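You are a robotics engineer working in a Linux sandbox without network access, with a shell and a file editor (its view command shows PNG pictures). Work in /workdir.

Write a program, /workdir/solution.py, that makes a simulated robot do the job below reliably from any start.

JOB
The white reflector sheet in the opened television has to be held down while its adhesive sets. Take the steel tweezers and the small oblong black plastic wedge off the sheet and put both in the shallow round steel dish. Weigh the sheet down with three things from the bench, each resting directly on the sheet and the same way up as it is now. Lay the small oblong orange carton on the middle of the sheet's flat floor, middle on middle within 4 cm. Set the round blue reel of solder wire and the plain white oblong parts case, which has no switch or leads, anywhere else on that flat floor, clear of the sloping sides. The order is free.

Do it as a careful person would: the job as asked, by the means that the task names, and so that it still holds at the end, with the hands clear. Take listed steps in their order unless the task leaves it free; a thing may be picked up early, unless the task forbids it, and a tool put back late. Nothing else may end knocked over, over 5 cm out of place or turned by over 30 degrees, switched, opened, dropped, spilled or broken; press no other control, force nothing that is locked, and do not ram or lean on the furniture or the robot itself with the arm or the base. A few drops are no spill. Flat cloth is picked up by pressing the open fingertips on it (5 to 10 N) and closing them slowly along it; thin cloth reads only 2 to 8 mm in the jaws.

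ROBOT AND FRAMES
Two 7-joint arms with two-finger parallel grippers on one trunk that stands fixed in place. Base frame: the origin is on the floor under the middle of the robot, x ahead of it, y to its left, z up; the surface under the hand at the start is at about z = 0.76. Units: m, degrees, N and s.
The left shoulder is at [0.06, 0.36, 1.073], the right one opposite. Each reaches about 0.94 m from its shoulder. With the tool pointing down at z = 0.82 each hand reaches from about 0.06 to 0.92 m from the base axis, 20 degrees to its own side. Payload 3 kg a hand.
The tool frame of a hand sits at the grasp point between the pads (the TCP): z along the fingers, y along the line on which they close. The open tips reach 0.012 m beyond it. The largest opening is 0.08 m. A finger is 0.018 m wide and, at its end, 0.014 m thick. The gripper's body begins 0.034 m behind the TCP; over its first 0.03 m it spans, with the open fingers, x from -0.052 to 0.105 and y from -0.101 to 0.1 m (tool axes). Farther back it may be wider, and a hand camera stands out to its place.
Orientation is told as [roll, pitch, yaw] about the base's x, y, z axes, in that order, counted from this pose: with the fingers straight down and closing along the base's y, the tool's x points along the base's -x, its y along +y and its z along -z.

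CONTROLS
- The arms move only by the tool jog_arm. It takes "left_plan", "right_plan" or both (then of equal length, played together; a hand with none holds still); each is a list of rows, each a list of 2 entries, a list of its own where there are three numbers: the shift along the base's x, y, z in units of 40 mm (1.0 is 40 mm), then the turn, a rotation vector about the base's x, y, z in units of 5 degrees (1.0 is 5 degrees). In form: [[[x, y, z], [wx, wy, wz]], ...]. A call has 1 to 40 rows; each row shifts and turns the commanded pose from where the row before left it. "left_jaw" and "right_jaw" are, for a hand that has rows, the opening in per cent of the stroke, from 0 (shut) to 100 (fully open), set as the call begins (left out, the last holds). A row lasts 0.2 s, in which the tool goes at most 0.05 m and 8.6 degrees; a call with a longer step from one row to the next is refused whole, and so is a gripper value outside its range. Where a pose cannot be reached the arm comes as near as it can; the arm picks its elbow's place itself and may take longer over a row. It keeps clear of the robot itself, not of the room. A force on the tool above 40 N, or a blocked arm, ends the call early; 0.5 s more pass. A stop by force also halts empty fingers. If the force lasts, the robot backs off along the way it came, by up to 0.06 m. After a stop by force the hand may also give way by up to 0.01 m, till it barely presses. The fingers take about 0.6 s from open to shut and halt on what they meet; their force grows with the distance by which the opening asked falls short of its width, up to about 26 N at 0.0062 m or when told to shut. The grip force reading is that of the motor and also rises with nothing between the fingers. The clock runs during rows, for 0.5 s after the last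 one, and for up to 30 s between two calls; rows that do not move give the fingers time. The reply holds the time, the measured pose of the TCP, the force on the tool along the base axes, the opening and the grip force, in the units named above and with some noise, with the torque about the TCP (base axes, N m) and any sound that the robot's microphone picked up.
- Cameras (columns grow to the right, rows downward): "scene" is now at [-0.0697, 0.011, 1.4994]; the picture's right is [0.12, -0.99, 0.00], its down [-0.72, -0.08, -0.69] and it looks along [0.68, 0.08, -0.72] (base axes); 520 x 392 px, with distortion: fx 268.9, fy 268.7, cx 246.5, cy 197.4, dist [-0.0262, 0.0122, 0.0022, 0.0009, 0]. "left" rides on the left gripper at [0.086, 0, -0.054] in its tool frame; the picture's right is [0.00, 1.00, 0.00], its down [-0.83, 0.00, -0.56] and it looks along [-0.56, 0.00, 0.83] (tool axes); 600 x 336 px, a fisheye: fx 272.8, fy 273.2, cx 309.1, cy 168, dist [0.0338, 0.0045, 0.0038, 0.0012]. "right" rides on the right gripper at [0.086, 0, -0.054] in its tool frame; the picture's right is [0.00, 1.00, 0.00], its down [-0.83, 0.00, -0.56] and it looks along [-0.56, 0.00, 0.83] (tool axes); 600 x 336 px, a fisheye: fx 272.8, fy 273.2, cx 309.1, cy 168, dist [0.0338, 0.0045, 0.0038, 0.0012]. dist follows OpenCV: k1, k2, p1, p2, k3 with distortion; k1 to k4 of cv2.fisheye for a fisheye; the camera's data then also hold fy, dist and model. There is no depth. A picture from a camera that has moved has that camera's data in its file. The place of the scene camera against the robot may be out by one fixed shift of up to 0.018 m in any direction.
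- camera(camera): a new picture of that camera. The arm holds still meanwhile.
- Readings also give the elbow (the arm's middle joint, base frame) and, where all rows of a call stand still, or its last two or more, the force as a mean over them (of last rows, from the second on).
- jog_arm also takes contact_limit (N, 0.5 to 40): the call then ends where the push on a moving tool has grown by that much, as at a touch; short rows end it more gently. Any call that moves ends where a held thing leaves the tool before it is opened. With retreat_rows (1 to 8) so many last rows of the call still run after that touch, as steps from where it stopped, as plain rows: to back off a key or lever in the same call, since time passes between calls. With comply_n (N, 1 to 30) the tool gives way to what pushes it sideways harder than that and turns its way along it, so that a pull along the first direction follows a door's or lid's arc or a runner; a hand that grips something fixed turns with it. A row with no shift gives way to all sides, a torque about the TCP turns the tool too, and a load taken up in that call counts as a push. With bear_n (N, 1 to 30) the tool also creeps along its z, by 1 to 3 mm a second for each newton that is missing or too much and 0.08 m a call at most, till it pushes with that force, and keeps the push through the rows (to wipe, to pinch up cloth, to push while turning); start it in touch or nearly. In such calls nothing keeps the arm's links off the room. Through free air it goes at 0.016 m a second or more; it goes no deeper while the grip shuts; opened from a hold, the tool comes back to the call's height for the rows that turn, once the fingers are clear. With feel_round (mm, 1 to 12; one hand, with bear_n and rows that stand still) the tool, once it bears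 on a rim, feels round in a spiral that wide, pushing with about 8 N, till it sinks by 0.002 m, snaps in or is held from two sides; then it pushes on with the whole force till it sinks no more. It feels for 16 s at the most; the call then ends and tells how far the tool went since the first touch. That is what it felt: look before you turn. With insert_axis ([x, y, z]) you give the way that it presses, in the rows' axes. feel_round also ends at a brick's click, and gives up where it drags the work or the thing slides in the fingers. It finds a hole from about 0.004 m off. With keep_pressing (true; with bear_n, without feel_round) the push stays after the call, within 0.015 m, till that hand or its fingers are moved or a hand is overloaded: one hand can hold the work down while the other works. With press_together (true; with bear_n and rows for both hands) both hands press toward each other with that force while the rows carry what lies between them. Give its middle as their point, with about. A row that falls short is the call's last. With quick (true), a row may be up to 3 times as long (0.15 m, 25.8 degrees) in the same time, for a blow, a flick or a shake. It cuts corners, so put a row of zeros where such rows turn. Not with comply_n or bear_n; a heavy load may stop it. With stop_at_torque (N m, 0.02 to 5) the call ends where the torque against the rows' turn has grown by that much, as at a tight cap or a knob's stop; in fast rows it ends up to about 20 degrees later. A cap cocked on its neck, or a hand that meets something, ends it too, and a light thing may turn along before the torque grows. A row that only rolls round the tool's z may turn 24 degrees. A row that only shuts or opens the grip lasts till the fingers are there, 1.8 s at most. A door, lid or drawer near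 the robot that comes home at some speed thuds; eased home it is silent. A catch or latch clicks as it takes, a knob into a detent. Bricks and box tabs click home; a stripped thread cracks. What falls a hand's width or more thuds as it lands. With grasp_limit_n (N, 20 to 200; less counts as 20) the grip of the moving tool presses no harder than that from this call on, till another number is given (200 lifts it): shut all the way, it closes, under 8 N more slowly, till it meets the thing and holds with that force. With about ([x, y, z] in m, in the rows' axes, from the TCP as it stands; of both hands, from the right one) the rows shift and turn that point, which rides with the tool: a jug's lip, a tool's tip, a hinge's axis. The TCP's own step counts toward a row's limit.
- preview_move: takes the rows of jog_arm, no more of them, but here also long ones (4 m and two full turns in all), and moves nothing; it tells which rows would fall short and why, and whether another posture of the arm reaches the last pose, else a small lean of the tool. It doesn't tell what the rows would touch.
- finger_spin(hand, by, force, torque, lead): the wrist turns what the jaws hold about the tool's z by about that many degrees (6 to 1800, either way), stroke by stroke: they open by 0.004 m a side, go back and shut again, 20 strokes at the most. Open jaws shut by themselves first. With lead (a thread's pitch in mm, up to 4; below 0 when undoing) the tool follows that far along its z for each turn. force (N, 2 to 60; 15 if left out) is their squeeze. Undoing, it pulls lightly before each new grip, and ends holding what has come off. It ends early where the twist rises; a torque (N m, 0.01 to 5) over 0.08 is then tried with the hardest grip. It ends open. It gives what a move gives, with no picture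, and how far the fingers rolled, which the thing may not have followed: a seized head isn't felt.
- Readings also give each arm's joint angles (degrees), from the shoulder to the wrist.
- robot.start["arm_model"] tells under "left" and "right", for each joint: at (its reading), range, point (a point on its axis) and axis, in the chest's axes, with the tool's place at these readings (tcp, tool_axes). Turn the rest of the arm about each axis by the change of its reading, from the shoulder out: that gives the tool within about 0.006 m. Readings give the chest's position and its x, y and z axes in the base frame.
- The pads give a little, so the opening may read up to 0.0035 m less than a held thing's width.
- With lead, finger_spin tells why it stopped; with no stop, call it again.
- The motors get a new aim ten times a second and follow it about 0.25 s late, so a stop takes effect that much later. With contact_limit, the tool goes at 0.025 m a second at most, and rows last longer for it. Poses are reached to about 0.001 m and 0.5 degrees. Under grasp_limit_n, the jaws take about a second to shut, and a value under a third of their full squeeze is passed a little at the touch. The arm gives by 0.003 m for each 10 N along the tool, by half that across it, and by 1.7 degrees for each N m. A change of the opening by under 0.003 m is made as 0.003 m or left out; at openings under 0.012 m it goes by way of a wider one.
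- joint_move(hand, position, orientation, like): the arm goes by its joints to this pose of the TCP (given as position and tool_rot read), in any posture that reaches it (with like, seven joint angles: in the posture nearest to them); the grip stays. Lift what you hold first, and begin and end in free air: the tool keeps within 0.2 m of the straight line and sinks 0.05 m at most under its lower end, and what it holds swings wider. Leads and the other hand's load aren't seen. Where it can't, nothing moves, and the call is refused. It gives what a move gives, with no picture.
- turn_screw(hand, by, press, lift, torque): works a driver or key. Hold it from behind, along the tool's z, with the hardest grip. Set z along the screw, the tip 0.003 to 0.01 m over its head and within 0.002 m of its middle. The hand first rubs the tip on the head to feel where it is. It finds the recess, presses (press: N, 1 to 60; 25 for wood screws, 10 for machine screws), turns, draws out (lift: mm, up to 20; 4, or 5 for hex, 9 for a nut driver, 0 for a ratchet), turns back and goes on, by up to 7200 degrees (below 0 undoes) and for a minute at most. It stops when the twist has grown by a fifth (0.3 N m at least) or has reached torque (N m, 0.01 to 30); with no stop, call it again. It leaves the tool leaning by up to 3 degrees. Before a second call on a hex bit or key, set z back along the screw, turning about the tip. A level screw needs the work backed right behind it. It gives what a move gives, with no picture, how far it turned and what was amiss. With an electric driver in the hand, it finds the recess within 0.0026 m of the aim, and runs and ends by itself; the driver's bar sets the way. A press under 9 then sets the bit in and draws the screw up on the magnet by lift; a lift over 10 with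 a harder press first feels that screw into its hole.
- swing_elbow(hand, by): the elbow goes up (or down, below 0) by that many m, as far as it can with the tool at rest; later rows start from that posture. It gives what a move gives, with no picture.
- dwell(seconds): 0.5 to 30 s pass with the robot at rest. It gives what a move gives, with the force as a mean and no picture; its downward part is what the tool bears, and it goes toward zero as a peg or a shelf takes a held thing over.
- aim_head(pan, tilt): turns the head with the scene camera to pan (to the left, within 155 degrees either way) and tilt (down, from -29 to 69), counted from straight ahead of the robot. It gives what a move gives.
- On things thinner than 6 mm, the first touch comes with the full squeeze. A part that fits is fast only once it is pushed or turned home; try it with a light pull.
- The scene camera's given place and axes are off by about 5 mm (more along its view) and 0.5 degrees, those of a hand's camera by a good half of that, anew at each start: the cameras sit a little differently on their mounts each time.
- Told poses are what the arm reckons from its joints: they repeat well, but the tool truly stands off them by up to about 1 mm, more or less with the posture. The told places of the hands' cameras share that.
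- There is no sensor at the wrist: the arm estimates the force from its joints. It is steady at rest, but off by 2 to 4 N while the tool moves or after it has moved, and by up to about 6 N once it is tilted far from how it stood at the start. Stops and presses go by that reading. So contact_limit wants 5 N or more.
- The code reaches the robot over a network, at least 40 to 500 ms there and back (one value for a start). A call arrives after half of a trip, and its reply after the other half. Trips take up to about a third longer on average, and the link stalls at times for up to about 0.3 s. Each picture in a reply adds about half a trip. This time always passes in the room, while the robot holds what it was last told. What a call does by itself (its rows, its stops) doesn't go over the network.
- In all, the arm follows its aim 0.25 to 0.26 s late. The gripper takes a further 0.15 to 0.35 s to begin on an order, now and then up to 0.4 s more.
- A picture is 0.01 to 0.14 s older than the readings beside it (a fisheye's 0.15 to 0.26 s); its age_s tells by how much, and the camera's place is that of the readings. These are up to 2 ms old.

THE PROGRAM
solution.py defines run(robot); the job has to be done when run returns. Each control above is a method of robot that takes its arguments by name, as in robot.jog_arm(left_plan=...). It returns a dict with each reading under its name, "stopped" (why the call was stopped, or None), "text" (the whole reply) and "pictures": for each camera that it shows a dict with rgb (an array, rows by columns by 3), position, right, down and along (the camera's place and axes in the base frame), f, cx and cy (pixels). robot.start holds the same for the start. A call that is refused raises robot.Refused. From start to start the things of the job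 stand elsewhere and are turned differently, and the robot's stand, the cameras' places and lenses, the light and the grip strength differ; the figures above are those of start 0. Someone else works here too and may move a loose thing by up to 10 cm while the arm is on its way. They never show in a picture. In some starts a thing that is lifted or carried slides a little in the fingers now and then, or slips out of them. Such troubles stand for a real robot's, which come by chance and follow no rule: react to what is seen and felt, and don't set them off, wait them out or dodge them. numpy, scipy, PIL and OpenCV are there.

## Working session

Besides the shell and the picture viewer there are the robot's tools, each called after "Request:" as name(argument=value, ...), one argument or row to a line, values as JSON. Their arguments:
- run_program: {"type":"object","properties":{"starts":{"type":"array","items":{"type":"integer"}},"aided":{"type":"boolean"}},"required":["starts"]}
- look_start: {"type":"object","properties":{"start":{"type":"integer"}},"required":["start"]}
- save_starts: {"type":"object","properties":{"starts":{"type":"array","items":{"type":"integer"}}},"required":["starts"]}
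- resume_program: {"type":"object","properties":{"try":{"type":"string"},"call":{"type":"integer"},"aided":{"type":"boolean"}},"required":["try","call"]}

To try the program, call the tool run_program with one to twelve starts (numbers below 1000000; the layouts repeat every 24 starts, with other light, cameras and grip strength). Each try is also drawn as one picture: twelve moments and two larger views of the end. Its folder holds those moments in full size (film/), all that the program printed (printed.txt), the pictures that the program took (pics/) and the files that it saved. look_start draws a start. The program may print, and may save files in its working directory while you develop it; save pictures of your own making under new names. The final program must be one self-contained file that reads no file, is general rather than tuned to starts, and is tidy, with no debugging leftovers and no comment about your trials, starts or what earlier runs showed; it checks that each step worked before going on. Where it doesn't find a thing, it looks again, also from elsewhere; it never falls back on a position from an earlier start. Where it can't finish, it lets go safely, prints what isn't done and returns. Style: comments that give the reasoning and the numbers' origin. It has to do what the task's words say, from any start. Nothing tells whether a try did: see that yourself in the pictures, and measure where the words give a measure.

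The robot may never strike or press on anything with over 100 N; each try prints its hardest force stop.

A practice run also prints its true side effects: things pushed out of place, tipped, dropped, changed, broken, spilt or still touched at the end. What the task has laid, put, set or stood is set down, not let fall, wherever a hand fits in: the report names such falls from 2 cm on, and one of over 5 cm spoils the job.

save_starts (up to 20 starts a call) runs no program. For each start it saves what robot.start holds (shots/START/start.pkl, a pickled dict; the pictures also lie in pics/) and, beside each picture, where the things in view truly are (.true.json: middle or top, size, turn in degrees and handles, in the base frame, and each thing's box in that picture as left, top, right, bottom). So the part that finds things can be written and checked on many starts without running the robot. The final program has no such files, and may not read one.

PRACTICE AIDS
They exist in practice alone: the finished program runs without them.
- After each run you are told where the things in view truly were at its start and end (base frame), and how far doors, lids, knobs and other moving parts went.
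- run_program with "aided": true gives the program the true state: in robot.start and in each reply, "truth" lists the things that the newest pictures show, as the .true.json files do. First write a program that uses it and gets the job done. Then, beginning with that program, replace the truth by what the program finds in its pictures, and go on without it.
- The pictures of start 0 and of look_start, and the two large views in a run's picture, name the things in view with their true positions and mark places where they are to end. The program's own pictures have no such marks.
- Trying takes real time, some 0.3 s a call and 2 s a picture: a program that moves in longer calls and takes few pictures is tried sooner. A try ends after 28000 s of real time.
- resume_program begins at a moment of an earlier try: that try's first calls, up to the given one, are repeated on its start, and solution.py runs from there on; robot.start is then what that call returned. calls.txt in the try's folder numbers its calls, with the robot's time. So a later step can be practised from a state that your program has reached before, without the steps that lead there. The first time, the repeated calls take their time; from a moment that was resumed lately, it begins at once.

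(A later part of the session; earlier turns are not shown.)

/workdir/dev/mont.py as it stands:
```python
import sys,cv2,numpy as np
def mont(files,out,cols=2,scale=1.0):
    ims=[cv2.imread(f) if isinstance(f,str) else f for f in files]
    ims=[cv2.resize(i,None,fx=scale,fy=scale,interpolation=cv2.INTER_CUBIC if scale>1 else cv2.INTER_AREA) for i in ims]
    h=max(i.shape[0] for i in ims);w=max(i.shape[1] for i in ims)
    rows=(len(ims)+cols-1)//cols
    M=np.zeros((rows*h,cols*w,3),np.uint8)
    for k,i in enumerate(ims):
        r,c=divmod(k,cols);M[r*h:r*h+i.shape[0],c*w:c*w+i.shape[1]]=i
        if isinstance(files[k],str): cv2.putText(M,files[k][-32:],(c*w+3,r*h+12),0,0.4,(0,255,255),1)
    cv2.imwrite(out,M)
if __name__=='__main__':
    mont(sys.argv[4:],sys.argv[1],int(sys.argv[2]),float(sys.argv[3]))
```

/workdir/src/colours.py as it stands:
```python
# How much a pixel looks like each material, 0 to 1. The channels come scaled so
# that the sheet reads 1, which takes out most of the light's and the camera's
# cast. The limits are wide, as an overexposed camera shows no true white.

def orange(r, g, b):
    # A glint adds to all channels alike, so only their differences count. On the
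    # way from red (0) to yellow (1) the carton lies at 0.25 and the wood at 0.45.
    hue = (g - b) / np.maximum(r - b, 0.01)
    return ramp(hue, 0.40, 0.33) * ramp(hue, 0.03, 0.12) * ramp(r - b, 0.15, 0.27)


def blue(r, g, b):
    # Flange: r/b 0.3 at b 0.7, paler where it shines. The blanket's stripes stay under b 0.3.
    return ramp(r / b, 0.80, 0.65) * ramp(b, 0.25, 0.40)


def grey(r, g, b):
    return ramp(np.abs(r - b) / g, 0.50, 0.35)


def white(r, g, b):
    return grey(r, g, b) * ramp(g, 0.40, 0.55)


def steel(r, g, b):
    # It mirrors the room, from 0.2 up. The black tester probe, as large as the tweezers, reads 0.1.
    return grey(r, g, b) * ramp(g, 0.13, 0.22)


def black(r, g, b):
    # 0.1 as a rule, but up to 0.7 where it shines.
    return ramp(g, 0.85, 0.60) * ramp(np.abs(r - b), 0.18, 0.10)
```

```bash
cd /workdir && cat src/d_plan.py; cat dev/suffix.py; cat build.py
```

```text
# ------------------------------------------------------------------- planning

@dataclass
class Grip:
    pose: Pose
    opening: float
    turn: float             # of the hand against the thing's long axis
    height: float           # of the TCP over the thing's underside
    cost: float


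@dataclass
class Berth:
    """A way to set a held thing down."""
    place: Place
    pose: Pose
    short: float            # how much higher the hand has to stop to touch nothing else
    cost: float


def grip_point(thing):
    """Along the thing from its middle. The tweezers balance nearer their joined end."""
    return -0.004 if thing is TWEEZERS else 0.0


def hand_pose(thing, place, z, yaw):
    """The hand's pose for holding a thing that lies level at place.

    A groove as wide as the reel's flange runs across each pad. A flange that
    got into it would stay on the opened finger, so the hand holds the reel
    tipped about the closing line, with its camera side up.
    """
    pitch = -22 if thing is REEL else 0
    return Pose(place.to_base([grip_point(thing), 0]), z, yaw, pitch * unit(yaw))


def release_opening(thing):
    """In the dish there is room for only 0.004 of play a side."""
    return thing.width + (0.008 if thing in SMALL else 0.024)


def lack_of_room(bench, pose, opening, ignore):
    """How much higher than pose the hand has to stay. Its body keeps 0.004 clear."""
    fingers, body = hand_points(opening)
    return max(0.0, -bench.headroom(pose.to_base(fingers), ignore),
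               0.004 - bench.headroom(pose.to_base(body), ignore))


def grips(bench, arm, thing):
    """The ways this arm can take the thing from above, across its width, best first.

    A wide opening forgives more. A narrow one needs less room, and comes first
    once the fingers have met something there that was not seen.
    """
    place, support = bench.at[thing], bench.support(thing)
    # Flat things are taken with the very tips, just off the ground. For the
    # others the tips stay 0.011 up: that clears a tester probe (0.009) beside
    # them, and puts the pads on the reel's upper flange.
    height = TIP + (0.0012 if thing in SMALL else 0.011)
    openings = [0.030, 0.020] if thing in SMALL else [OPEN, thing.width + 0.018, thing.width + 0.010]
    if any(norm(place.xy - xy) < 0.02 for xy in bench.cramped):
        openings.reverse()
    found = []
    for turn, opening in product(range(0, 360, 180 if thing.period else 15), openings):
        pose = arm.wound(hand_pose(thing, place, support + height, place.yaw + turn))
        short = lack_of_room(bench, pose, opening, [thing])
        cost = arm.strain(pose) + 200 * short + 0.4 * openings.index(opening)
        # Fingers that stay more than 0.010 higher would hold too little of a box.
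        rise = 0.0 if thing in SMALL else min(short, 0.010)
        if np.isfinite(cost):
            found.append(Grip(pose.at(pose.z + rise), opening, turn, height + rise, cost))
    return sorted(found, key=lambda grip: grip.cost)


def dish_berths(bench, thing, grip):
    """The wedge goes a little to one side, so that the tweezers find room beside it."""
    for yaw in range(0, 360, 10):
        frame = Place(bench.at[DISH].xy, yaw)
        if thing is WEDGE:
            # Opened fingers span 0.023 each way: 0.011 aside leaves 0.005 to the wall.
            for aside in (-0.011, 0.011):
                place = Place(frame.to_base([0, aside]), yaw)
                yield place, Pose(place.xy, DISH_FLOOR_Z + grip.height, yaw + grip.turn), 0.0
            continue
        cos, sin = unit(TWEEZERS_PITCH)
        along, up = np.append(cos * unit(yaw), sin), np.append(-sin * unit(yaw), cos)
        for aside in (-0.008, -0.004, 0.0, 0.004, 0.008):
            butt = np.append(frame.to_base([0.003 - DISH_FLOOR_R, aside]), DISH_FLOOR_Z)
            tcp = butt + along * (thing.length / 2 + grip_point(thing)) + up * grip.height
            spine = butt + np.outer(np.linspace(0, thing.length, 26), along)
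            room = bench.gap(WEDGE, spine[:, :2]).min() if WEDGE in bench.at else np.inf
            yield (Place((butt + along * thing.length / 2)[:2], yaw),
                   Pose(tcp[:2], tcp[2], yaw + grip.turn, TWEEZERS_PITCH * unit(yaw)),
                   3 * float(ramp(room, 0.012, 0.003)) + 30 * abs(aside))


def floor_berths(bench, thing, grip):
    """Places on the line between the lens rows, cheaper the more room they leave.

    For a thing that belongs elsewhere they are a halfway stop, where the other
    arm can take it over.
    """
    floor = bench.floor
    others = [(other, place) for other, place in bench.at.items() if other is not thing]
    if thing is not CARTON and not bench.is_done(CARTON):
        others.append((CARTON, floor))
    rim = np.vstack([edge_points(thing.outline, 0.02, 2)[0].reshape(-1, 2), [0, 0]])
    for along, turn in product(np.linspace(-0.24, 0.24, 49), range(0, 360, 90)):
        place = Place(floor.to_base([along, 0]), floor.yaw + turn)
        room = min([bench.band_margin(thing, place)]
                   + [bench.gap(other, place.to_base(rim), at).min() for other, at in others])
        if room < 0.005:
            continue
        cost = 4 * float(ramp(room, 0.04, 0.0))
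        if thing is CARTON:
            cost += 0 if abs(along) < 0.005 else 20 + 50 * abs(along)
        elif thing in SMALL:
            cost += 40 + 10 * norm(place.xy - bench.at.get(DISH, floor).xy)
        else:
            cost += 0.25 - abs(along)       # outer places first: they leave room for the next
        yaw = place.yaw + (grip.turn if thing.period else 0)
        yield place, hand_pose(thing, place, FLOOR_Z + grip.height, yaw), cost


def berths(bench, arm, thing, grip, blocked=()):
    """The ways this arm can set the thing down from that grip, best first."""
    options = list(floor_berths(bench, thing, grip))
    if thing in SMALL and DISH in bench.at:
        options += dish_berths(bench, thing, grip)
    found = []
    for place, pose, cost in options:
        pose = arm.wound(pose)
        cost += arm.strain(pose) + abs(pose.yaw - grip.pose.yaw) / 400
        if np.isfinite(cost) and all(norm(place.xy - xy) > 0.07 for xy in blocked):
            short = lack_of_room(bench, pose, release_opening(thing), [thing, DISH])
            found.append(Berth(place, pose, short, cost + 400 * short))
    return sorted(found, key=lambda berth: berth.cost)


def transfers(bench, arms, thing):
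    """All (arm, grip, berth) that would move the thing, best first."""
    found = []
    for arm in arms:
        for grip in grips(bench, arm, thing)[:4]:
            found += [(arm, grip, berth) for berth in varied(berths(bench, arm, thing, grip))]
    return sorted(found, key=lambda way: way[1].cost + way[2].cost)


def varied(sorted_berths, count=4):
    """The best few that differ enough for one to work where another does not."""
    chosen = []
    for berth in sorted_berths:
        if all(norm(berth.pose.xy - c.pose.xy) > 0.08 or abs(berth.pose.yaw - c.pose.yaw) > 35
               for c in chosen):
            chosen.append(berth)
            if len(chosen) == count:
                break
    return chosen


def drag_goal(bench, arm, thing):
    """The nearest free place where the arm can take the thing from straight above."""
    place = bench.at[thing]
    rim = place.to_base(edge_points(thing.outline, 0.02, 2)[0].reshape(-1, 2))
    inward = arm.heading(place.xy) + 180
    for distance, swerve in product(np.arange(0.02, 0.25, 0.005), (0, 15, -15, 30, -30, 45, -45, 60, -60)):
        shift = distance * unit(inward + swerve)
        if arm.radius(place.xy + shift) < UPRIGHT_REACH - 0.02:
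            swept = np.vstack([rim + part * shift for part in (0.5, 0.75, 1.0)])
            swept = np.column_stack([swept, np.full(len(swept), bench.support(thing) + 0.003)])
            if bench.headroom(swept, [thing], 0.008) > 0:
                return place.xy + shift
    return None


def press_pose(arm, spot, top, opening, heading):
    """The tip of the outer finger on a spot, leaning no more than the reach asks for.

    The jaws open along the line from the shoulder, so that the outer finger
    reaches farthest. The inner one then hangs lower, in front of the box; by
    0.024 at most, as the box is 0.026 high. None if the spot is too far.
    """
    leans = np.arange(4, 32)
    cos, sin = unit(leans)
    tcp_xy = spot - np.outer(opening / 2 * cos + TIP * sin, unit(heading))
    tcp_z = top - opening / 2 * sin + TIP * cos
    spare = np.where((opening + FINGER) * sin < 0.024, arm.reach(tcp_z, leans) - arm.radius(tcp_xy), -1.0)
    best = np.minimum(spare, 0.008).argmax()    # the first that leaves 0.008, else the most
    if spare[best] < -0.002:
        return None
    return arm.wound(Pose(tcp_xy[best], tcp_z[best], heading - arm.sign * 90, leans[best] * unit(heading)))


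def drag_path(bench, arm, thing):
    """(opening, poses) that slide the thing toward upright reach, or None."""
    place, goal = bench.at[thing], drag_goal(bench, arm, thing)
    if goal is None:
        return None
    top = bench.support(thing) + thing.height
    offsets = product(np.linspace(-0.5, 0.5, 7) * (thing.length - thing.width), np.linspace(-0.012, 0.012, 7))
    for along, across in sorted(offsets, key=lambda offset: abs(offset[0]) + 20 * abs(offset[1])):
        spot = place.to_base([along, across])
        shift = goal - place.xy
        if abs(across) > 0.005:
            # Pulled far by its edge a box would roll over: fetch it 0.02, then press anew.
            shift *= min(1.0, 0.02 / norm(shift))
        for opening in np.arange(0.032, OPEN, 0.008):
            poses = [press_pose(arm, spot + part * shift, top, opening, arm.heading(spot))
                     for part in np.linspace(0, 1, 9)]
            fingers, body = hand_points(opening)
            inner_finger = fingers[fingers[:, 1] * arm.sign < 0]
            if (all(poses) and bench.headroom(poses[0].to_base(inner_finger), [], 0.003) > 0
                    and all(bench.headroom(pose.to_base(body), [thing]) > 0.003 for pose in poses)):
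                return opening, poses
    return None


# ---- DEV ONLY
import pickle as _pk, time as _tm, builtins as _bi, traceback as _tb
_f = open('log.txt', 'w'); _T = {}; _calls = []; _pics = []; _now = [0]
_N = {WEDGE: 'black plastic wedge', TWEEZERS: 'steel tweezers', CARTON: 'orange carton', REEL: 'reel of solder wire', CASE: 'white parts case', DISH: 'steel screw dish'}
def _log(*a): _f.write(f'{_now[0]:6.1f} ' + ' '.join(map(str, a)) + '\n'); _f.flush()
def print(*a): _log('PRINT', *a); _bi.print(*a)
class _Rob:
    def __init__(s, r): s.r = r; s.start = r.start; s.Refused = r.Refused; s.note(r.start)
    def note(s, rep):
        _now[0] = rep.get('time', _now[0]); tr = rep.get('truth')
        if tr:
            for t in (tr['things'] if isinstance(tr, dict) else tr): _T[t['name']] = dict(t, t=_now[0])
    def __getattr__(s, n):
        def f(**k):
            try: rep = getattr(s.r, n)(**k)
            except s.Refused as e: _log('REFUSED', n, e); raise
            s.note(rep)
            if n == 'jog_arm':
                h = 'left' if 'left_plan' in k else 'right'
                _log('  jog', h, len(k[h + '_plan']), {a: round(b, 1) for a, b in k.items() if 'plan' not in a}, rep[h + '_position'], rep[h + '_tool_rot'], 'F', rep[h + '_ft_force'], 'w', rep[h + '_width'], 'q', [round(q) for q in rep[h + '_joint angles']], rep['stopped'] or '', [l for l in rep['text'].split('\n') if 'sound' in l or 'heard' in l] or '')
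            if n == 'preview_move' and 'every row' not in rep['text']: _log('  PREVIEW', rep['text'])
            return rep
        return f
_find = find_thing
def find_thing(picture, thing, surfaces, xy, radius):
    t0 = _tm.process_time(); p = _find(picture, thing, surfaces, xy, radius); dt = _tm.process_time() - t0
    if not hasattr(picture, 'idx'):
        picture.idx = len(_pics); picture.truth = dict(_T); _pics.append(dict(data=picture.data, white=picture.white, valid=picture.valid, truth=dict(_T), offset=picture.axes @ (picture.position - picture.data['position']), side='', time=_now[0]))
    t = picture.truth.get(_N[thing])
    _calls.append(dict(pic=picture.idx, thing=_N[thing], xy=xy, radius=radius, at={_N[k]: (v.xy, v.yaw) for k, v in _job[0].bench.at.items()}, sheet=(_job[0].bench.sheet.xy, _job[0].bench.sheet.yaw), got=p and (p.xy, p.yaw, p.score)))
    msg = 'none' if p is None else f'{p.xy.round(4)} {p.yaw:.0f} s={p.score:.2f}'
    if t and p: msg += f' err={((p.xy - t["centre"][:2]) * 1000).round(1)}'
    _log('FIND', thing.name, 'pic', picture.idx, 'r', radius, msg, 'true', t and (t['centre'], t['yaw'], t['tilt']), f'{dt:.1f}s')
    if USE_TRUTH and t:
        return Place(np.array(t['centre'][:2]), t['yaw'] if thing.period else 0., 1.) if norm(np.array(t['centre'][:2]) - xy) < radius else None
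    return p
_job = []
_fs = fit_sheet
def fit_sheet(picture, guess):
    r = _fs(picture, guess)
    if picture.data['model'] == 'fisheye':
        picture.idx = len(_pics); picture.truth = dict(_T); _pics.append(dict(data=picture.data, white=picture.white, valid=picture.valid, truth=dict(_T), offset=picture.axes @ (picture.position - picture.data['position']), side='', time=_now[0], guess=(guess.xy, guess.yaw)))
    return r
def _wrap(n):
    g = getattr(Job, n)
    def f(s, *a, **k):
        if not _job: _job.append(s)
        _log(n.upper(), *[getattr(x, 'name', getattr(x, 'side', '')) for x in a]); r = g(s, *a, **k)
        if n in ('carry',): _log('   ->', r)
        if n == 'approach' and r: _log('   ->', r[0].side, r[1])
        if n == 'find_television': _log('   -> SHEET', s.bench.sheet, s.bench.floor.xy, _T.get('backlight pan of the television'))
        return r
    setattr(Job, n, f)
for _n in ('find_television', 'survey', 'search', 'look_around', 'draw_nearer', 'approach', 'pick', 'carry', 'put', 'confirm', 'inspect', 'withdraw'): _wrap(_n)
_run = run
def run(robot):
    try: _run(_Rob(robot))
    except Exception: _log(_tb.format_exc()); raise
    finally:
        for p in _pics:
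            p['data'] = dict(p['data']); p['data']['rgb'] = cv2.imencode('.png', np.asarray(p['data']['rgb']))[1]; p['valid'] = cv2.imencode('.png', p['valid'])[1]
        _pk.dump(dict(pics=_pics, calls=_calls), open('finds.pkl', 'wb'))
import sys,glob
s=''.join(open(f).read() for f in sorted(glob.glob('src/[a-z]_*.py'))).replace('#COLOURS\n',open('src/colours.py').read())
open('dev/sol.py','w').write(s)
mode=sys.argv[1] if len(sys.argv)>1 else 'final'
if mode=='lib': sys.exit()
if mode=='final': s=''.join(l for l in s.splitlines(True) if '#DEV' not in l)
if mode!='final': s+=f'\nUSE_TRUTH={mode=="truth"}\n'+open('dev/suffix.py').read()
for extra in sys.argv[2:]: s+=open(extra).read()
open('solution.py','w').write(s)
```

```bash
cd /workdir && ls runs | tail -30; cat dev/seg.sh dev/f.sh dev/g.sh dev/finds.sh; for d in runs/*013*; do echo $d; grep -n "left the tool" $d/log.txt | cut -c1-260; done
```

```text
008_start11
008_start12
008_start15
008_start3
008_start7
009_start15
009_start7
010_start15
010_start7
011_start1
011_start1w
011_start2
011_start2w
011_start5
011_start5w
011_start6
011_start6w
012_start12
012_start5
012_start6
013_start48
013_start49
013_start50
013_start51
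013_start52
013_start55
013_start56
013_start57
013_start58
013_start59
# seg.sh run startregex endregex [width] [n]
awk "/$2/{p=1} p{print} p&&/$3/{exit}" runs/$1/log.txt | grep -v -E " CARRY| PUT|->" | sed 's/contact_limit/lim/; s/, /,/g; s/q \[[^]]*\]//; s/stopped in row/STOP/; s/  */ /g' | head -${5:-30} | cut -c1-${4:-140}; echo
awk -v a=$2 -v b=$3 '$1>=a && $1<=b' runs/$1/log.txt | sed 's/contact_limit/lim/; s/array//g; s/, /,/g; s/stopped in row/STOP/' | cut -c1-${4:-150}; echo
# g.sh run pattern [n] [width]
grep -E "$2" runs/$1/log.txt | head -${3:-30} | sed 's/contact_limit/lim/; s/array//g; s/, /,/g; s/q \[[^]]*\]//; s/stopped in row/STOP/; s/the force on the tool//' | cut -c1-${4:-170}; echo
# finds.sh run : near finds in short
grep -E "FIND|LOOK_AR|SEARCH|PRINT" runs/$1/log.txt | grep -v ' r 0.4 ' | sed -E 's/ true .*//; s/FIND //; s/ r [0-9.]+ \[[^]]*\] -?[0-9]+//; s/(steel|black|orange|white parts) //; s/ of solder wire//; s/ +/ /g; s/^ ?[0-9.]+ //; s/pic //; s/err=//' | tr '\n' ';'; echo
runs/013_start48
runs/013_start49
runs/013_start50
runs/013_start51
213: 312.2   jog right 16 {} [0.4749, -0.453, 0.8594] [0.2, 21.6, 9.1] F [2.1, 1.6, 1.3] w 0.0 q [-7, 11, -4, 137, -8, 52, -14] stopped in row 7 (right hand): the held thing left the tool; the commanded pose is now the measured one 
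runs/013_start52
503: 781.7   jog left 4 {} [0.4966, -0.2687, 0.8589] [-0.1, 21.6, 179.8] F [1.1, -0.2, -0.6] w 0.0 q [-93, -57, 141, 81, 18, 41, -127] stopped in row 4 (left hand): the held thing left the tool; the commanded pose is now the measured one 
runs/013_start55
runs/013_start56
250: 431.3   jog right 14 {} [0.4062, 0.0167, 0.8604] [-0.3, -0.2, 127.0] F [-0.3, -0.7, -1.0] w 0.0 q [28, 15, 19, 135, -10, 30, -73] stopped in row 10 (right hand): the held thing left the tool; the commanded pose is now the measured one 
552: 973.5   jog left 4 {} [0.4002, -0.2807, 0.8583] [-0.1, 21.9, -150.2] F [-2.8, 2.4, 1.5] w 0.0439 q [-78, -62, 129, 79, 26, 59, -95] stopped in row 4 (left hand): the held thing left the tool; the commanded pose is now the measured one 
runs/013_start57
runs/013_start58
180: 230.3   jog left 10 {'contact_limit': 5} [0.3915, 0.5624, 0.7926] [-0.1, 21.9, -90.1] F [-1.1, 0.3, -1.2] w 0.0396 q [-29, 14, -5, 152, -84, 17, -42] stopped in row 10 (left hand): the held thing left the tool; the commanded pose is now the measured one 
runs/013_start59
```

```bash
cd /workdir && sh dev/f.sh 013_start58 208 250 210; sh dev/f.sh 013_start51 298 316 210; sh dev/f.sh 013_start52 770 785 210;  sh dev/f.sh 013_start56 962 977 210
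```

```text
 209.0   jog left 4 {'left_jaw': 100.0} [0.3116,-0.2586,0.8147] [-0.4,22.2,-120.2] F [-1.9,0.8,0.7] w 0.0799 q [49,54,31,80,-42,74,-27]  
 209.0    -> left Grip(pose=Pose(xy=([ 0.31194207,-0.25653464]),z=0.784,yaw=-120.0,lean=([11.        ,19.05255888])),opening=0.08,turn=240,height=0.023,cost=0.012023867628427116)
 209.0 PICK left reel of solder wire 
 210.8   jog left 6 {'lim': 10} [0.3112,-0.2586,0.7899] [-0.4,22.2,-120.1] F [-1.6,0.2,-0.4] w 0.0799 q [50,56,30,80,-43,72,-26]  
 213.1   jog left 8 {'lim': 7} [0.3112,-0.2586,0.7839] [-0.4,22.2,-120.1] F [1.7,0.0,0.1] w 0.0799 q [50,57,30,79,-43,72,-26]  
 215.3   jog left 5 {'left_jaw': 0.0} [0.3113,-0.2587,0.784] [-0.4,22.2,-120.1] F [1.8,0.0,0.3] w 0.0528 q [50,57,30,79,-43,72,-26]  
 216.8   jog left 4 {} [0.3118,-0.2585,0.8605] [-0.4,22.1,-120.0] F [0.8,0.2,-1.6] w 0.0528 q [48,50,33,81,-41,77,-28]  
 216.8 PUT left reel of solder wire 
 216.8 CARRY left reel of solder wire  
 223.8   jog left 31 {} [0.3896,0.561,0.8604] [-0.2,22.4,-90.2] F [-1.3,-2.1,-1.2] w 0.0528 q [-26,-1,-6,159,-63,21,-63]  
 223.8    -> Berth(place=Place(xy=([0.39132774,0.56285558]),yaw=269.808,score=0.0),pose=Pose(xy=([0.39132774,0.56285558]),z=0.795,yaw=-90.19200000000001,lean=([ 0.07372257,21.99987648])),short=0.0,cost=np.float
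 224.8   jog left 2 {} [0.3914,0.5627,0.8443] [-0.2,21.9,-90.3] F [-0.9,0.0,-0.7] w 0.0528 q [-26,2,-7,157,-67,20,-60]  
 227.4   jog left 10 {'lim': 10} [0.3918,0.5626,0.8005] [-0.3,21.9,-90.3] F [0.0,-1.8,-0.2] w 0.0528 q [-29,12,-5,153,-81,17,-45]  
 230.3   jog left 10 {'lim': 5} [0.3915,0.5624,0.7926] [-0.1,21.9,-90.1] F [-1.1,0.3,-1.2] w 0.0396 q [-29,14,-5,152,-84,17,-42] STOP 10 (left hand): the held thing left the tool; the commanded pose is now the 
 230.3 PRINT Note: the reel of solder wire slipped out of the fingers.
 230.3 SEARCH reel of solder wire
 230.3 LOOK_AROUND reel of solder wire
 231.5   jog left 3 {} [0.391,0.5628,0.8598] [-0.2,21.9,-90.1] F [0.4,-0.8,-2.0] w 0.0396 q [-29,-1,-3,159,-62,21,-64]  
 236.0   jog left 19 {'left_jaw': 100.0} [0.3918,0.5624,0.9299] [-0.1,23.9,12.7] F [-3.3,0.8,-0.6] w 0.0795 q [-26,-1,-2,141,-7,64,-12]  
 237.0   jog left 2 {} [0.3918,0.5623,0.93] [0.0,23.9,12.6] F [-2.9,0.8,0.0] w 0.0795 q [-26,-1,-2,140,-7,64,-12]  
 237.0 FIND reel of solder wire pic 21 r 0.2 [0.3877 0.576 ] 0 s=0.85 err=[-1.3  0. ] true ([0.389,0.576,0.785],121.0,0) 0.2s
 237.0 INSPECT
 239.2   jog left 6 {} [0.4292,0.6186,1.0802] [0.0,-0.1,19.9] F [-0.3,0.1,1.2] w 0.0795 q [-28,-17,-7,136,-2,61,-13]  
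 242.7   jog right 14 {'right_jaw': 100.0} [0.4531,-0.1726,0.9] [0.2,24.2,10.2] F [-1.7,-0.6,0.6] w 0.0799 q [15,9,9,132,5,62,10]  
 243.8   jog right 2 {} [0.453,-0.1728,0.9002] [0.3,24.1,10.2] F [-1.2,-0.6,0.6] w 0.0799 q [15,9,9,132,5,62,10]  
 243.8 FIND steel dish pic 22 r 0.05 [ 0.4525 -0.1739] 0 s=0.63 err=[-1.5  0.1] true ([0.454,-0.174,0.774],-97.0,0) 0.1s
 243.8 FIND steel tweezers pic 22 r 0.05 [ 0.4525 -0.1969] 276 s=0.62 err=[-0.5 -0.9] true ([0.453,-0.196,0.781],-84.0,13) 0.8s
 248.2   jog right 14 {} [0.4283,-0.6184,1.08] [0.2,0.2,-19.7] F [1.3,0.1,0.8] w 0.0799 q [-13,-18,-21,136,-7,62,-10]  

 298.1   jog right 4 {'right_jaw': 100.0} [0.527,-0.6074,0.8132] [0.3,22.1,14.9] F [2.2,1.2,2.6] w 0.0801 q [-16,29,-9,118,-12,52,-30]  
 299.3   jog right 2 {} [0.5269,-0.6074,0.8133] [0.3,22.0,14.9] F [2.0,1.2,2.6] w 0.0801 q [-16,29,-9,118,-12,52,-30]  
 299.3 FIND reel of solder wire pic 27 r 0.13 [ 0.5267 -0.6075] 0 s=0.82 err=[-0.3  0.5] true ([0.527,-0.608,0.773],-39.0,0) 0.0s
 301.2   jog right 2 {'right_jaw': 100.0} [0.5269,-0.6074,0.8133] [0.3,22.0,14.9] F [2.0,1.2,2.7] w 0.0801 q [-16,29,-9,118,-12,52,-30]  
 301.2    -> right Grip(pose=Pose(xy=([ 0.52674232,-0.60751988]),z=0.784,yaw=15.0,lean=([-21.25036818, -5.69401899])),opening=0.08,turn=15,height=0.023,cost=0.0034213269841519415)
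 301.2 PICK right reel of solder wire 
 303.2   jog right 6 {'lim': 10} [0.5266,-0.6072,0.789] [0.3,22.1,14.9] F [2.2,1.3,2.1] w 0.0801 q [-16,32,-9,117,-12,49,-30]  
 305.7   jog right 8 {'lim': 7} [0.527,-0.6072,0.7838] [0.3,22.0,14.9] F [0.8,1.3,3.1] w 0.0801 q [-16,33,-9,117,-12,48,-30]  
 307.9   jog right 5 {'right_jaw': 0.0} [0.527,-0.6073,0.7832] [0.3,22.0,14.9] F [0.5,1.3,3.8] w 0.0528 q [-16,33,-9,117,-12,48,-30]  
 309.6   jog right 4 {} [0.5257,-0.6069,0.8587] [0.3,22.1,14.9] F [2.2,1.1,-1.6] w 0.0528 q [-15,24,-9,118,-12,56,-31]  
 309.6 PUT right reel of solder wire 
 309.6 CARRY right reel of solder wire  
 312.2   jog right 16 {} [0.4749,-0.453,0.8594] [0.2,21.6,9.1] F [2.1,1.6,1.3] w 0.0 q [-7,11,-4,137,-8,52,-14] STOP 7 (right hand): the held thing left the tool; the commanded pose is now the measured one 
 312.2 PRINT Note: the reel of solder wire slipped out of the fingers.
 312.2 SEARCH reel of solder wire
 312.2 LOOK_AROUND reel of solder wire
 313.9   jog right 4 {'right_jaw': 100.0} [0.4749,-0.453,0.9303] [0.1,23.9,-5.0] F [1.8,2.7,-0.9] w 0.0796 q [-7,4,-5,133,-2,66,-5]  
 315.1   jog right 2 {} [0.4746,-0.4531,0.93] [0.1,24.0,-4.8] F [2.0,2.3,-1.1] w 0.0796 q [-7,5,-5,133,-3,66,-5]  
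 315.1 FIND reel of solder wire pic 28 r 0.2 [ 0.4906 -0.5031] 0 s=0.88 err=[-0.4 -1.1] true ([0.491,-0.502,0.775],-42.0,0) 0.1s
 315.1 APPROACH reel of solder wire

 771.2   jog left 3 {'left_jaw': 100.0} [0.4972,-0.2676,0.8136] [0.0,22.0,-179.9] F [0.5,0.4,1.4] w 0.0801 q [-94,-61,143,80,19,37,-126]  
 772.3   jog left 2 {} [0.4971,-0.2677,0.8136] [0.0,21.9,-180.0] F [0.5,0.2,1.6] w 0.0801 q [-94,-61,143,80,19,37,-126]  
 772.3 FIND reel of solder wire pic 112 r 0.13 [ 0.4984 -0.2691] 0 s=0.80 err=[-0.6 -0.1] true ([0.499,-0.269,0.773],-9.0,0) 0.0s
 773.8   jog left 2 {'left_jaw': 100.0} [0.4971,-0.2688,0.8136] [0.0,21.9,-180.0] F [1.1,0.6,1.2] w 0.0801 q [-94,-61,143,80,19,37,-126]  
 773.8    -> left Grip(pose=Pose(xy=([ 0.49841983,-0.26912795]),z=0.784,yaw=-180.0,lean=([ 2.20000000e+01,-2.69422296e-15])),opening=0.08,turn=180,height=0.023,cost=0.13312217836047915)
 773.8 PICK left reel of solder wire 
 775.6   jog left 6 {'lim': 10} [0.4971,-0.2684,0.7891] [0.0,21.9,-180.0] F [0.2,-0.4,1.8] w 0.0801 q [-95,-64,144,78,20,36,-126]  
 778.0   jog left 8 {'lim': 7} [0.4972,-0.2683,0.7828] [0.0,21.9,-180.0] F [1.0,0.0,1.9] w 0.0801 q [-95,-64,144,78,20,36,-126]  
 780.0   jog left 5 {'left_jaw': 0.0} [0.4971,-0.2682,0.7828] [0.0,21.9,-180.0] F [0.7,0.2,1.8] w 0.0522 q [-95,-64,144,78,20,36,-126]  
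 781.7   jog left 4 {} [0.4966,-0.2687,0.8589] [-0.1,21.6,179.8] F [1.1,-0.2,-0.6] w 0.0 q [-93,-57,141,81,18,41,-127] STOP 4 (left hand): the held thing left the tool; the commanded pose is now the measured on
 781.7 PRINT Note: the reel of solder wire slipped out of the fingers.
 781.7 SEARCH reel of solder wire
 781.7 LOOK_AROUND reel of solder wire

 962.2   jog left 3 {'left_jaw': 100.0} [0.4003,-0.2803,0.8126] [0.2,21.7,-149.9] F [-2.2,3.0,2.0] w 0.0799 q [-80,-66,132,78,27,55,-94]  
 963.4   jog left 2 {} [0.4003,-0.2803,0.8126] [0.2,21.7,-149.9] F [-2.1,2.8,2.1] w 0.0799 q [-80,-66,132,78,27,55,-94]  
 963.4 FIND reel of solder wire pic 121 r 0.13 [ 0.4002 -0.2816] 0 s=0.85 err=[1.2 1.4] true ([0.399,-0.283,0.773],135.0,0) 0.0s
 965.1   jog left 2 {'left_jaw': 100.0} [0.4003,-0.2803,0.8125] [0.2,21.7,-149.9] F [-2.1,3.0,2.1] w 0.0799 q [-80,-66,132,78,27,55,-94]  
 965.1    -> left Grip(pose=Pose(xy=([ 0.40016881,-0.28156014]),z=0.784,yaw=-150.0,lean=([19.05255888,11.        ])),opening=0.08,turn=210,height=0.023,cost=0.07154964916556435)
 965.1 PICK left reel of solder wire 
 967.1   jog left 6 {'lim': 10} [0.4,-0.2805,0.7891] [0.2,21.7,-149.9] F [-0.2,1.3,2.2] w 0.0799 q [-80,-68,133,77,28,54,-93]  
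 969.5   jog left 8 {'lim': 7} [0.3996,-0.2806,0.783] [0.2,21.7,-149.9] F [-1.0,1.1,1.0] w 0.0799 q [-81,-69,133,77,28,54,-93]  
 971.7   jog left 5 {'left_jaw': 0.0} [0.3997,-0.2811,0.7826] [0.1,21.8,-150.0] F [-1.3,0.4,0.2] w 0.0525 q [-81,-69,133,76,28,54,-93]  
 973.5   jog left 4 {} [0.4002,-0.2807,0.8583] [-0.1,21.9,-150.2] F [-2.8,2.4,1.5] w 0.0439 q [-78,-62,129,79,26,59,-95] STOP 4 (left hand): the held thing left the tool; the commanded pose is now the measured 
 973.5 PRINT Note: the reel of solder wire slipped out of the fingers.
 973.5 SEARCH reel of solder wire
 973.5 LOOK_AROUND reel of solder wire
```

```bash
cd /workdir && sh dev/finds.sh 013_start59; sh dev/g.sh 013_start59 "^ *[0-9.]+ (APPROACH|DRAW|PICK|PUT|INSPECT|SURVEY|WITHDRAW)" 40 60 | tr '\n' ';'; echo; sh dev/g.sh 013_start55 "stopped|PRINT|DRAW|PICK" 40 170; grep -c "left the tool" runs/0*/log.txt | grep -v ":0"
```

```text
FIND_TELEVISION;wedge 5 s=0.77 [0.1 1. ];wedge 6 s=0.78 [-0.1 1.8];dish 7 s=0.50 [0.5 0. ];dish 8 s=0.65 [ 0.5 -0.6];wedge 8 s=0.51 [1.2 0.9];tweezers 9 r 0.13 none;SEARCH tweezers;LOOK_AROUND tweezers;tweezers 10 s=0.80 [0.7 0.1];tweezers 11 s=0.60 [0.5 0. ];tweezers 12 r 0.13 none;SEARCH tweezers;LOOK_AROUND tweezers;tweezers 13 s=0.78 [1.3 0.3];tweezers 14 r 0.13 none;tweezers 15 r 0.13 none;dish 16 r 0.13 none;dish 17 s=0.61 [ 0.8 -0.6];dish 18 r 0.13 none;dish 19 s=0.54 [ 0.4 -0.7];dish 20 r 0.13 none;dish 21 s=0.51 [ 0.7 -0.4];dish 22 r 0.13 none;dish 23 s=0.52 [ 0.4 -0.2];dish 24 s=0.42 [0.3 0.2];dish 25 s=0.53 [0.4 0.2];tweezers 25 s=0.81 [ 0.7 -1.9];carton 26 s=0.77 [ 1.9 -3.1];carton 27 s=0.74 [ 1.8 -3.1];carton 28 s=0.83 [ 1.7 -0.4];carton 29 s=0.84 [ 0.9 -1.8];carton 30 s=0.86 [ 1.4 -1.7];carton 31 s=0.78 [ 1.1 -0. ];case 32 s=0.94 [-0.2 0.6];case 33 s=0.94 [-1.4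 0.9];case 34 s=0.78 [0.4 0.8];reel 35 s=0.79 [ 1.7 -0.5];reel 36 s=0.83 [ 1.8 -0.8];reel 37 s=0.84 [ 1.5 -0.1];dish 38 s=0.68 [ 0.1 -0.2];tweezers 38 s=0.67 [-0.2 -3.3];reel 39 s=0.84 [1.3 0.2];carton 40 s=0.65 [1.9 0.4];case 41 s=0.82 [0.5 0.1];PRINT Done: tweezers and wedge are in the dish; carton, reel and case rest on the sheet.;
  14.1 SURVEY ;  52.8 APPROACH black wedge;  71.1 PICK right black wedge ;  80.5 PUT right black wedge ; 103.4 APPROACH steel tweezers; 183.7 PICK right steel tweezers ; 193.1 PUT right steel tweezers ; 256.0 APPROACH orange carton; 256.0 DRAW_NEARER orange carton; 312.0 PICK left orange carton ; 321.3 PUT left orange carton ; 341.8 APPROACH white parts case; 362.2 PICK right white parts case ; 371.6 PUT right white parts case ; 391.9 APPROACH reel of solder wire; 414.1 PICK left reel of solder wire ; 423.2 PUT left reel of solder wire ; 446.9 INSPECT; 476.6 WITHDRAW;;
  64.2 PICK left black wedge 
  83.1   jog left 10 {'lim': 5} [0.5505,-0.182,0.7808] [0.3,0.1,-89.9] F [-0.2,1.3,1.1] w 0.0083  STOP 9 (left hand):  changed by as much as was asked; the commanded pose
 102.1 PICK left steel tweezers 
 128.2 DRAW_NEARER orange carton
 143.0   jog left 14 {'lim': 5} [0.799,0.0269,0.7971] [5.8,0.0,-114.1] F [-0.2,0.6,2.9] w 0.0639  STOP 8 (left hand):  changed by as much as was asked; the commanded pose
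 150.1   jog left 32 {'lim': 18} [0.7621,0.0785,0.8011] [3.8,-0.1,-114.2] F [-0.2,0.1,0.0] w 0.0639  STOP 27 (left hand):  changed by as much as was asked; the commanded 
 153.4 DRAW_NEARER orange carton
 165.7   jog left 14 {'lim': 5} [0.7778,0.0632,0.7994] [4.3,-0.1,-112.3] F [-0.1,-0.4,2.1] w 0.0401  STOP 13 (left hand):  changed by as much as was asked; the commanded 
 182.0 PICK left orange carton 
 219.3 PICK right white parts case 
 261.1 PICK left reel of solder wire 
 281.7   jog left 10 {'lim': 5} [0.4936,0.5122,0.7968] [-0.1,22.1,-90.0] F [0.2,0.3,-0.6] w 0.0524  STOP 8 (left hand):  changed by as much as was asked; the commanded po
 332.0 WITHDRAW
 336.1 PRINT Done: tweezers and wedge are in the dish; carton,reel and case rest on the sheet.

runs/008_start15/log.txt:1
runs/010_start7/log.txt:1
runs/013_start51/log.txt:1
runs/013_start52/log.txt:1
runs/013_start56/log.txt:2
runs/013_start58/log.txt:1
```

```bash
cd /workdir && cat dev/t_find.py dev/r_find.py dev/data.py; ls runs/013_start55
```

```text
# t_find.py things(comma initials or all) runs...
import time,os
os.environ['OMP_NUM_THREADS']='1'; os.environ['OPENBLAS_NUM_THREADS']='1'
from data import *
from multiprocessing import Pool
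cv2.setNumThreads(1)
LIM={'013_start52':45,'013_start56':45,'008_start0':16,'008_start7':15,'008_start15':15,'008_start12':31}
def job(a):
    run,names=a; P,C=load('runs/'+run); out=[]
    for c in C:
        if c['pic']>=LIM.get(run,999) or not any(n in c['thing'] for n in names): continue
        q=P[c['pic']]; th=N[c['thing']]; b=Bench(Place(*c['sheet']))
        if 'at' in c: b.at={N[k]:Place(*v) for k,v in c['at'].items()}
        elif c['radius']<.3: b.at={N[k]:Place(np.array(v['centre'][:2]),v['yaw']) for k,v in q.truth.items() if k in N}
        if 'at' in c:
            b.first_views=tuple(P[1:5]) if c['pic']>4 else ()
        t0=time.process_time(); find_thing(q,th,b.surfaces(th,q.position),c['xy'],c['radius']); fits=q.fits
        t=q.truth.get(c['thing']); vis=0
        if t and t['t']==max(v['t'] for v in q.truth.values()) and norm(np.array(t['centre'][:2])-c['xy'])<c['radius']:
            vis=q.sample(Place(np.array(t['centre'][:2]),t['yaw']).to_base(edge_points(th.outline,.01,1)[0]),t['centre'][2]+th.height/2)[1].mean()
        out.append(dict(run=run,c=c,t=t,vis=vis,dt=time.process_time()-t0,cam=q.position,axes=q.axes,fits=[dict(xy=f.xy,yaw=f.yaw,s=f.score,scale=f.scale,dev=f.dev) for f in fits]))
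    return out
if __name__=='__main__':
    names=sys.argv[1].split(',') if sys.argv[1]!='all' else ['wedge','tweezers','carton','reel','case','dish']
    runs=sys.argv[2:] or open('dev/runs.txt').read().split()
    R=sum(Pool(2).map(job,[(r,names) for r in runs],1),[])
    for n in names: pickle.dump([r for r in R if n in r['c']['thing']],open(f'/tmp/ev_{n}.pkl','wb'))
from data import *
from mont import mont
np.set_printoptions(precision=2,suppress=True,linewidth=200)
names=sys.argv[1].split(',') if sys.argv[1]!='all' else ['wedge','tweezers','carton','reel','case','dish']
K=int(sys.argv[2]) if len(sys.argv)>2 else 3
ims=[]; cache={}
def crop(r,f,lab):
    if r['run'] not in cache: cache.clear(); cache[r['run']]=load('runs/'+r['run'])[0]
    q=cache[r['run']][r['c']['pic']]; th=N[r['c']['thing']]; im=np.ascontiguousarray(q.data['rgb'][...,::-1]); b=Bench(Place(*r['c']['sheet']))
    xy=f['xy'] if f else np.array(r['t']['centre'][:2])
    z=np.mean(f['dev'][4]) if f else r['t']['centre'][2]; c=q.project(np.append(xy,z)); w=max(th.length*1.6,.08)/norm(np.append(xy,z)-q.position)*273; k=200/w
    o=cv2.warpAffine(im,np.array([[k,0,100-k*c[0]],[0,k,100-k*c[1]]]),(200,200),flags=cv2.INTER_CUBIC)
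    if f:
        Pp=Place(xy,f['yaw']).to_base(th.outline*f['scale']); px=(q.project(np.column_stack([Pp,np.broadcast_to(f['dev'][4],len(Pp))]))-c)*k+100
        for p in px: cv2.circle(o,tuple(p.round().astype(int).tolist()),1,(255,0,255),-1)
    cv2.putText(o,lab,(2,12),0,.42,(0,255,0),1); ims.append(o)
for n in names:
    R=pickle.load(open(f'/tmp/ev_{n}.pkl','rb')); T=[];F=[]
    for r in R:
        ok=lambda f:r['t'] and norm(f['xy']-r['t']['centre'][:2])<(.03 if r['c']['radius']>.3 else .016)
        tf=max((f for f in r['fits'] if ok(f)),key=lambda f:f['s'],default=None); ff=max((f for f in r['fits'] if not ok(f)),key=lambda f:f['s'],default=None)
        if r['vis']>.95 and r['t']['centre'][2]<.8 and norm(r['cam']-r['t']['centre'])<.45: T.append((tf['s'] if tf else 0,r,tf))
        if ff and not (tf and tf['s']>ff['s'] and norm(tf['xy']-ff['xy'])<.08): F.append((ff['s'],r,ff))
    T.sort(key=lambda x:x[0]); F.sort(key=lambda x:-x[0])
    print(n,len(T),'true pct',np.percentile([x[0] for x in T],[0,5,25,50]),'false',np.percentile([x[0] for x in F] or [0],[50,90,100]),'time %.1f'%max(r['dt'] for r in R))
    for tag,L in (('T',T),('F',F)):
        for s,r,f in L[:K]:
            print('  ',tag,r['run'],r['c']['pic'],'%.2f'%s,f and f"{np.array(f['dev'][:3])} {f['dev'][3]}"); crop(r,f,f"{tag} {n} {s:.2f}")
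        for _ in range(K-len(L[:K])): ims.append(np.zeros((200,200,3),'u1'))
if ims: mont(ims,'/tmp/m.png',2*K if K<5 else K,1)
import pickle,glob,cv2,numpy as np,sys
sys.path.insert(0,'/workdir/dev')
import sol
from sol import *
N={'black plastic wedge':WEDGE,'steel tweezers':TWEEZERS,'orange carton':CARTON,'reel of solder wire':REEL,'white parts case':CASE,'steel screw dish':DISH}
def load(run):
    d=pickle.load(open(f'{run}/finds.pkl','rb')); out=[]
    import re; s=int(re.search(r'start(\d+)',run).group(1)); off={}
    class R: pass
    if 'offset' not in d['pics'][0]:
        r=R(); r.start=pickle.load(open(f'/workdir/shots/{s}/start.pkl','rb'))
        off={side:camera_offset(Picture(r.start['pictures'][side]),Arm(r,side).measured_pose(),.08) for side in ('left','right')}
        import json; J=[(np.array(json.load(open(j))['position']),side) for side in off for j in glob.glob(f'{run}/pics/*_{side}.json')]
        for p in d['pics']:
            p['side']=min(J,key=lambda j:norm(j[0]-p['data']['position']))[1]; p['offset']=off[p['side']]
    for p in d['pics']:
        p['data']['rgb']=cv2.imdecode(p['data']['rgb'],1)
        q=Picture(p['data'],p['white'],p['offset']); q.side=p['side']; q.valid=cv2.imdecode(p['valid'],0); q.truth=p['truth']; out.append(q)
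    return out,d['calls']
def show(q,label=''):
    im=np.ascontiguousarray(q.data['rgb'][...,::-1]); c,_=cv2.findContours(q.valid,cv2.RETR_LIST,cv2.CHAIN_APPROX_NONE); cv2.drawContours(im,c,-1,(0,160,0),1)
    cv2.putText(im,label,(40,14),0,0.45,(0,255,255),1); return im
def draw(im,q,thing,place,z,col=(255,0,255)):
    P=place.to_base(thing.outline); px=q.project(np.column_stack([P,np.broadcast_to(z,len(P))])); cv2.polylines(im,[(px*16).round().astype('i4')],True,col,1,cv2.LINE_AA,4)
calls.txt
film
film.png
finds.pkl
log.txt
pics
printed.txt
solution.py
```

```bash
cd /workdir && cat dev/v1.py; python3 dev/v1.py 013_start59 9 12 14 15 16 17; sh dev/f.sh 013_start55 128 172 200
```

```text
import sys
from data import *
from mont import mont
run=sys.argv[1]; idx=list(map(int,sys.argv[2:]))
P,C=load('runs/'+run)
print(len(P))
mont([show(P[i],str(i)) for i in idx if i<len(P)],'/tmp/m.png',3 if len(idx)>4 else 2,1.0)
42
 128.2   jog left 2 {} [0.534,-0.1991,0.8798] [-0.4,-0.1,-90.0] F [0.3,-0.2,-0.7] w 0.0801 q [42,46,11,79,-9,56,-36]  
 128.2 FIND steel dish pic 12 r 0.13 [ 0.5378 -0.1832] 0 s=0.74 err=[1.8 2.8] true ([0.536,-0.186,0.774],38.0,0) 0.4s
 128.2 FIND steel tweezers pic 12 r 0.05 [ 0.5354 -0.1982] 270 s=0.80 err=[1.4 9.8] true ([0.534,-0.208,0.781],-90.0,13) 0.9s
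 128.2 APPROACH orange carton
 128.2 DRAW_NEARER orange carton
 132.3   jog left 10 {'left_jaw': 100.0} [0.751,0.0699,0.8992] [3.8,-0.3,-114.2] F [-0.7,-0.1,-0.3] w 0.0801 q [15,45,11,78,-9,54,-87]  
 133.5   jog left 3 {} [0.8051,0.0266,0.8655] [6.6,0.0,-114.1] F [-0.2,-0.5,0.1] w 0.0801 q [19,64,10,49,-10,60,-87]  
 134.5   jog left 2 {} [0.8048,0.0264,0.8656] [6.7,0.0,-114.1] F [-0.8,-0.1,-0.1] w 0.0801 q [19,64,10,50,-10,60,-86]  
 134.5 FIND orange carton pic 13 r 0.13 [0.8284 0.0129] 27 s=0.85 err=[ 1.4 -0.1] true ([0.827,0.013,0.775],-154.0,0) 0.4s
 136.1   jog left 2 {} [0.7988,0.0273,0.8309] [4.7,0.0,-114.1] F [-0.2,0.8,0.2] w 0.0801 q [20,68,10,48,-10,60,-86]  
 137.1   jog left 2 {} [0.7988,0.0274,0.8307] [4.7,0.0,-114.1] F [-0.7,0.3,-0.1] w 0.0801 q [20,68,10,48,-10,60,-86]  
 137.1 FIND orange carton pic 14 r 0.13 [0.8287 0.0126] 26 s=0.84 err=[ 1.7 -0.4] true ([0.827,0.013,0.775],-154.0,0) 0.3s
 139.1   jog left 2 {'left_jaw': 80.0} [0.7985,0.0273,0.8252] [5.5,0.0,-114.1] F [-0.8,-0.4,0.1] w 0.0639 q [19,67,10,50,-10,58,-86]  
 140.8   jog left 6 {'lim': 10} [0.7985,0.027,0.801] [5.5,0.0,-114.1] F [0.1,-0.6,0.8] w 0.0639 q [20,70,10,48,-10,57,-86]  
 143.0   jog left 14 {'lim': 5} [0.799,0.0269,0.7971] [5.8,0.0,-114.1] F [-0.2,0.6,2.9] w 0.0639 q [20,70,10,48,-11,56,-86] STOP 8 (left hand): the force on the tool changed by as much as was asked; t
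 144.0   jog left 2 {} [0.7989,0.0268,0.7971] [5.8,0.0,-114.1] F [-0.2,0.7,2.9] w 0.0639 q [20,70,10,48,-10,56,-86]  
 150.1   jog left 32 {'lim': 18} [0.7621,0.0785,0.8011] [3.8,-0.1,-114.2] F [-0.2,0.1,0.0] w 0.0639 q [14,56,10,74,-11,47,-87] STOP 27 (left hand): the force on the tool changed by as much as was aske
 151.3   jog left 3 {} [0.7626,0.0788,0.86] [3.9,-0.1,-114.2] F [-0.2,-0.5,0.0] w 0.0639 q [14,50,11,76,-10,51,-87]  
 152.5   jog left 3 {'left_jaw': 100.0} [0.7657,0.0771,0.9005] [0.4,0.2,-114.2] F [-0.8,1.1,-0.9] w 0.0801 q [14,50,11,69,-10,62,-88]  
 153.4   jog left 2 {} [0.7659,0.0773,0.9001] [-0.1,0.0,-114.1] F [-1.1,0.3,-0.1] w 0.0801 q [14,50,11,68,-10,63,-88]  
 153.4 FIND orange carton pic 15 r 0.13 [0.7961 0.0561] 26 s=0.85 err=[2.1 0.1] true ([0.794,0.056,0.775],-154.0,0) 0.2s
 153.4 DRAW_NEARER orange carton
 154.8   jog left 2 {'left_jaw': 100.0} [0.7538,0.0738,0.9002] [4.2,-0.1,-112.2] F [0.0,0.1,1.0] w 0.0801 q [14,45,11,78,-10,53,-85]  
 156.0   jog left 3 {} [0.7778,0.0642,0.8683] [4.1,-0.1,-112.3] F [-1.2,1.3,0.1] w 0.0801 q [15,54,11,68,-10,55,-85]  
 157.0   jog left 2 {} [0.7777,0.0643,0.8684] [4.2,-0.1,-112.3] F [-1.2,0.6,-0.2] w 0.0801 q [15,54,11,68,-10,55,-85]  
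 157.0 FIND orange carton pic 16 r 0.13 [0.796  0.0557] 26 s=0.86 err=[ 2.  -0.3] true ([0.794,0.056,0.775],-154.0,0) 0.3s
 158.4   jog left 2 {} [0.7771,0.0631,0.8337] [4.2,-0.1,-112.3] F [0.4,0.7,0.3] w 0.0801 q [16,57,10,68,-11,52,-85]  
 159.4   jog left 2 {} [0.7768,0.0632,0.8332] [4.2,-0.1,-112.3] F [0.4,0.6,-0.1] w 0.0801 q [16,57,10,68,-11,52,-85]  
 159.4 FIND orange carton pic 17 r 0.13 [0.7959 0.0557] 26 s=0.85 err=[ 1.9 -0.3] true ([0.794,0.056,0.775],-154.0,0) 0.3s
 160.8   jog left 2 {'left_jaw': 50.0} [0.7769,0.0638,0.8279] [4.1,-0.1,-112.3] F [-0.7,0.9,1.1] w 0.0399 q [16,57,10,68,-11,52,-85]  
 162.6   jog left 6 {'lim': 10} [0.7766,0.0641,0.804] [4.2,-0.1,-112.3] F [-1.0,0.4,0.3] w 0.0399 q [16,60,10,67,-11,50,-85]  
 165.7   jog left 14 {'lim': 5} [0.7778,0.0632,0.7994] [4.3,-0.1,-112.3] F [-0.1,-0.4,2.1] w 0.0401 q [16,60,10,66,-11,50,-85] STOP 13 (left hand): the force on the tool changed by as much as was aske
 166.7   jog left 2 {} [0.7771,0.064,0.7988] [4.3,-0.1,-112.3] F [0.0,0.0,2.1] w 0.0401 q [16,60,10,66,-11,50,-85]  
 170.5   jog left 16 {'lim': 18} [0.7568,0.0791,0.7989] [3.9,0.1,-112.8] F [0.3,-0.5,3.1] w 0.0401 q [14,55,10,76,-12,46,-85]  
 171.7   jog left 3 {} [0.7566,0.0803,0.8587] [3.7,0.2,-112.8] F [-0.2,0.6,-0.8] w 0.0399 q [14,49,11,78,-11,51,-85]  
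```

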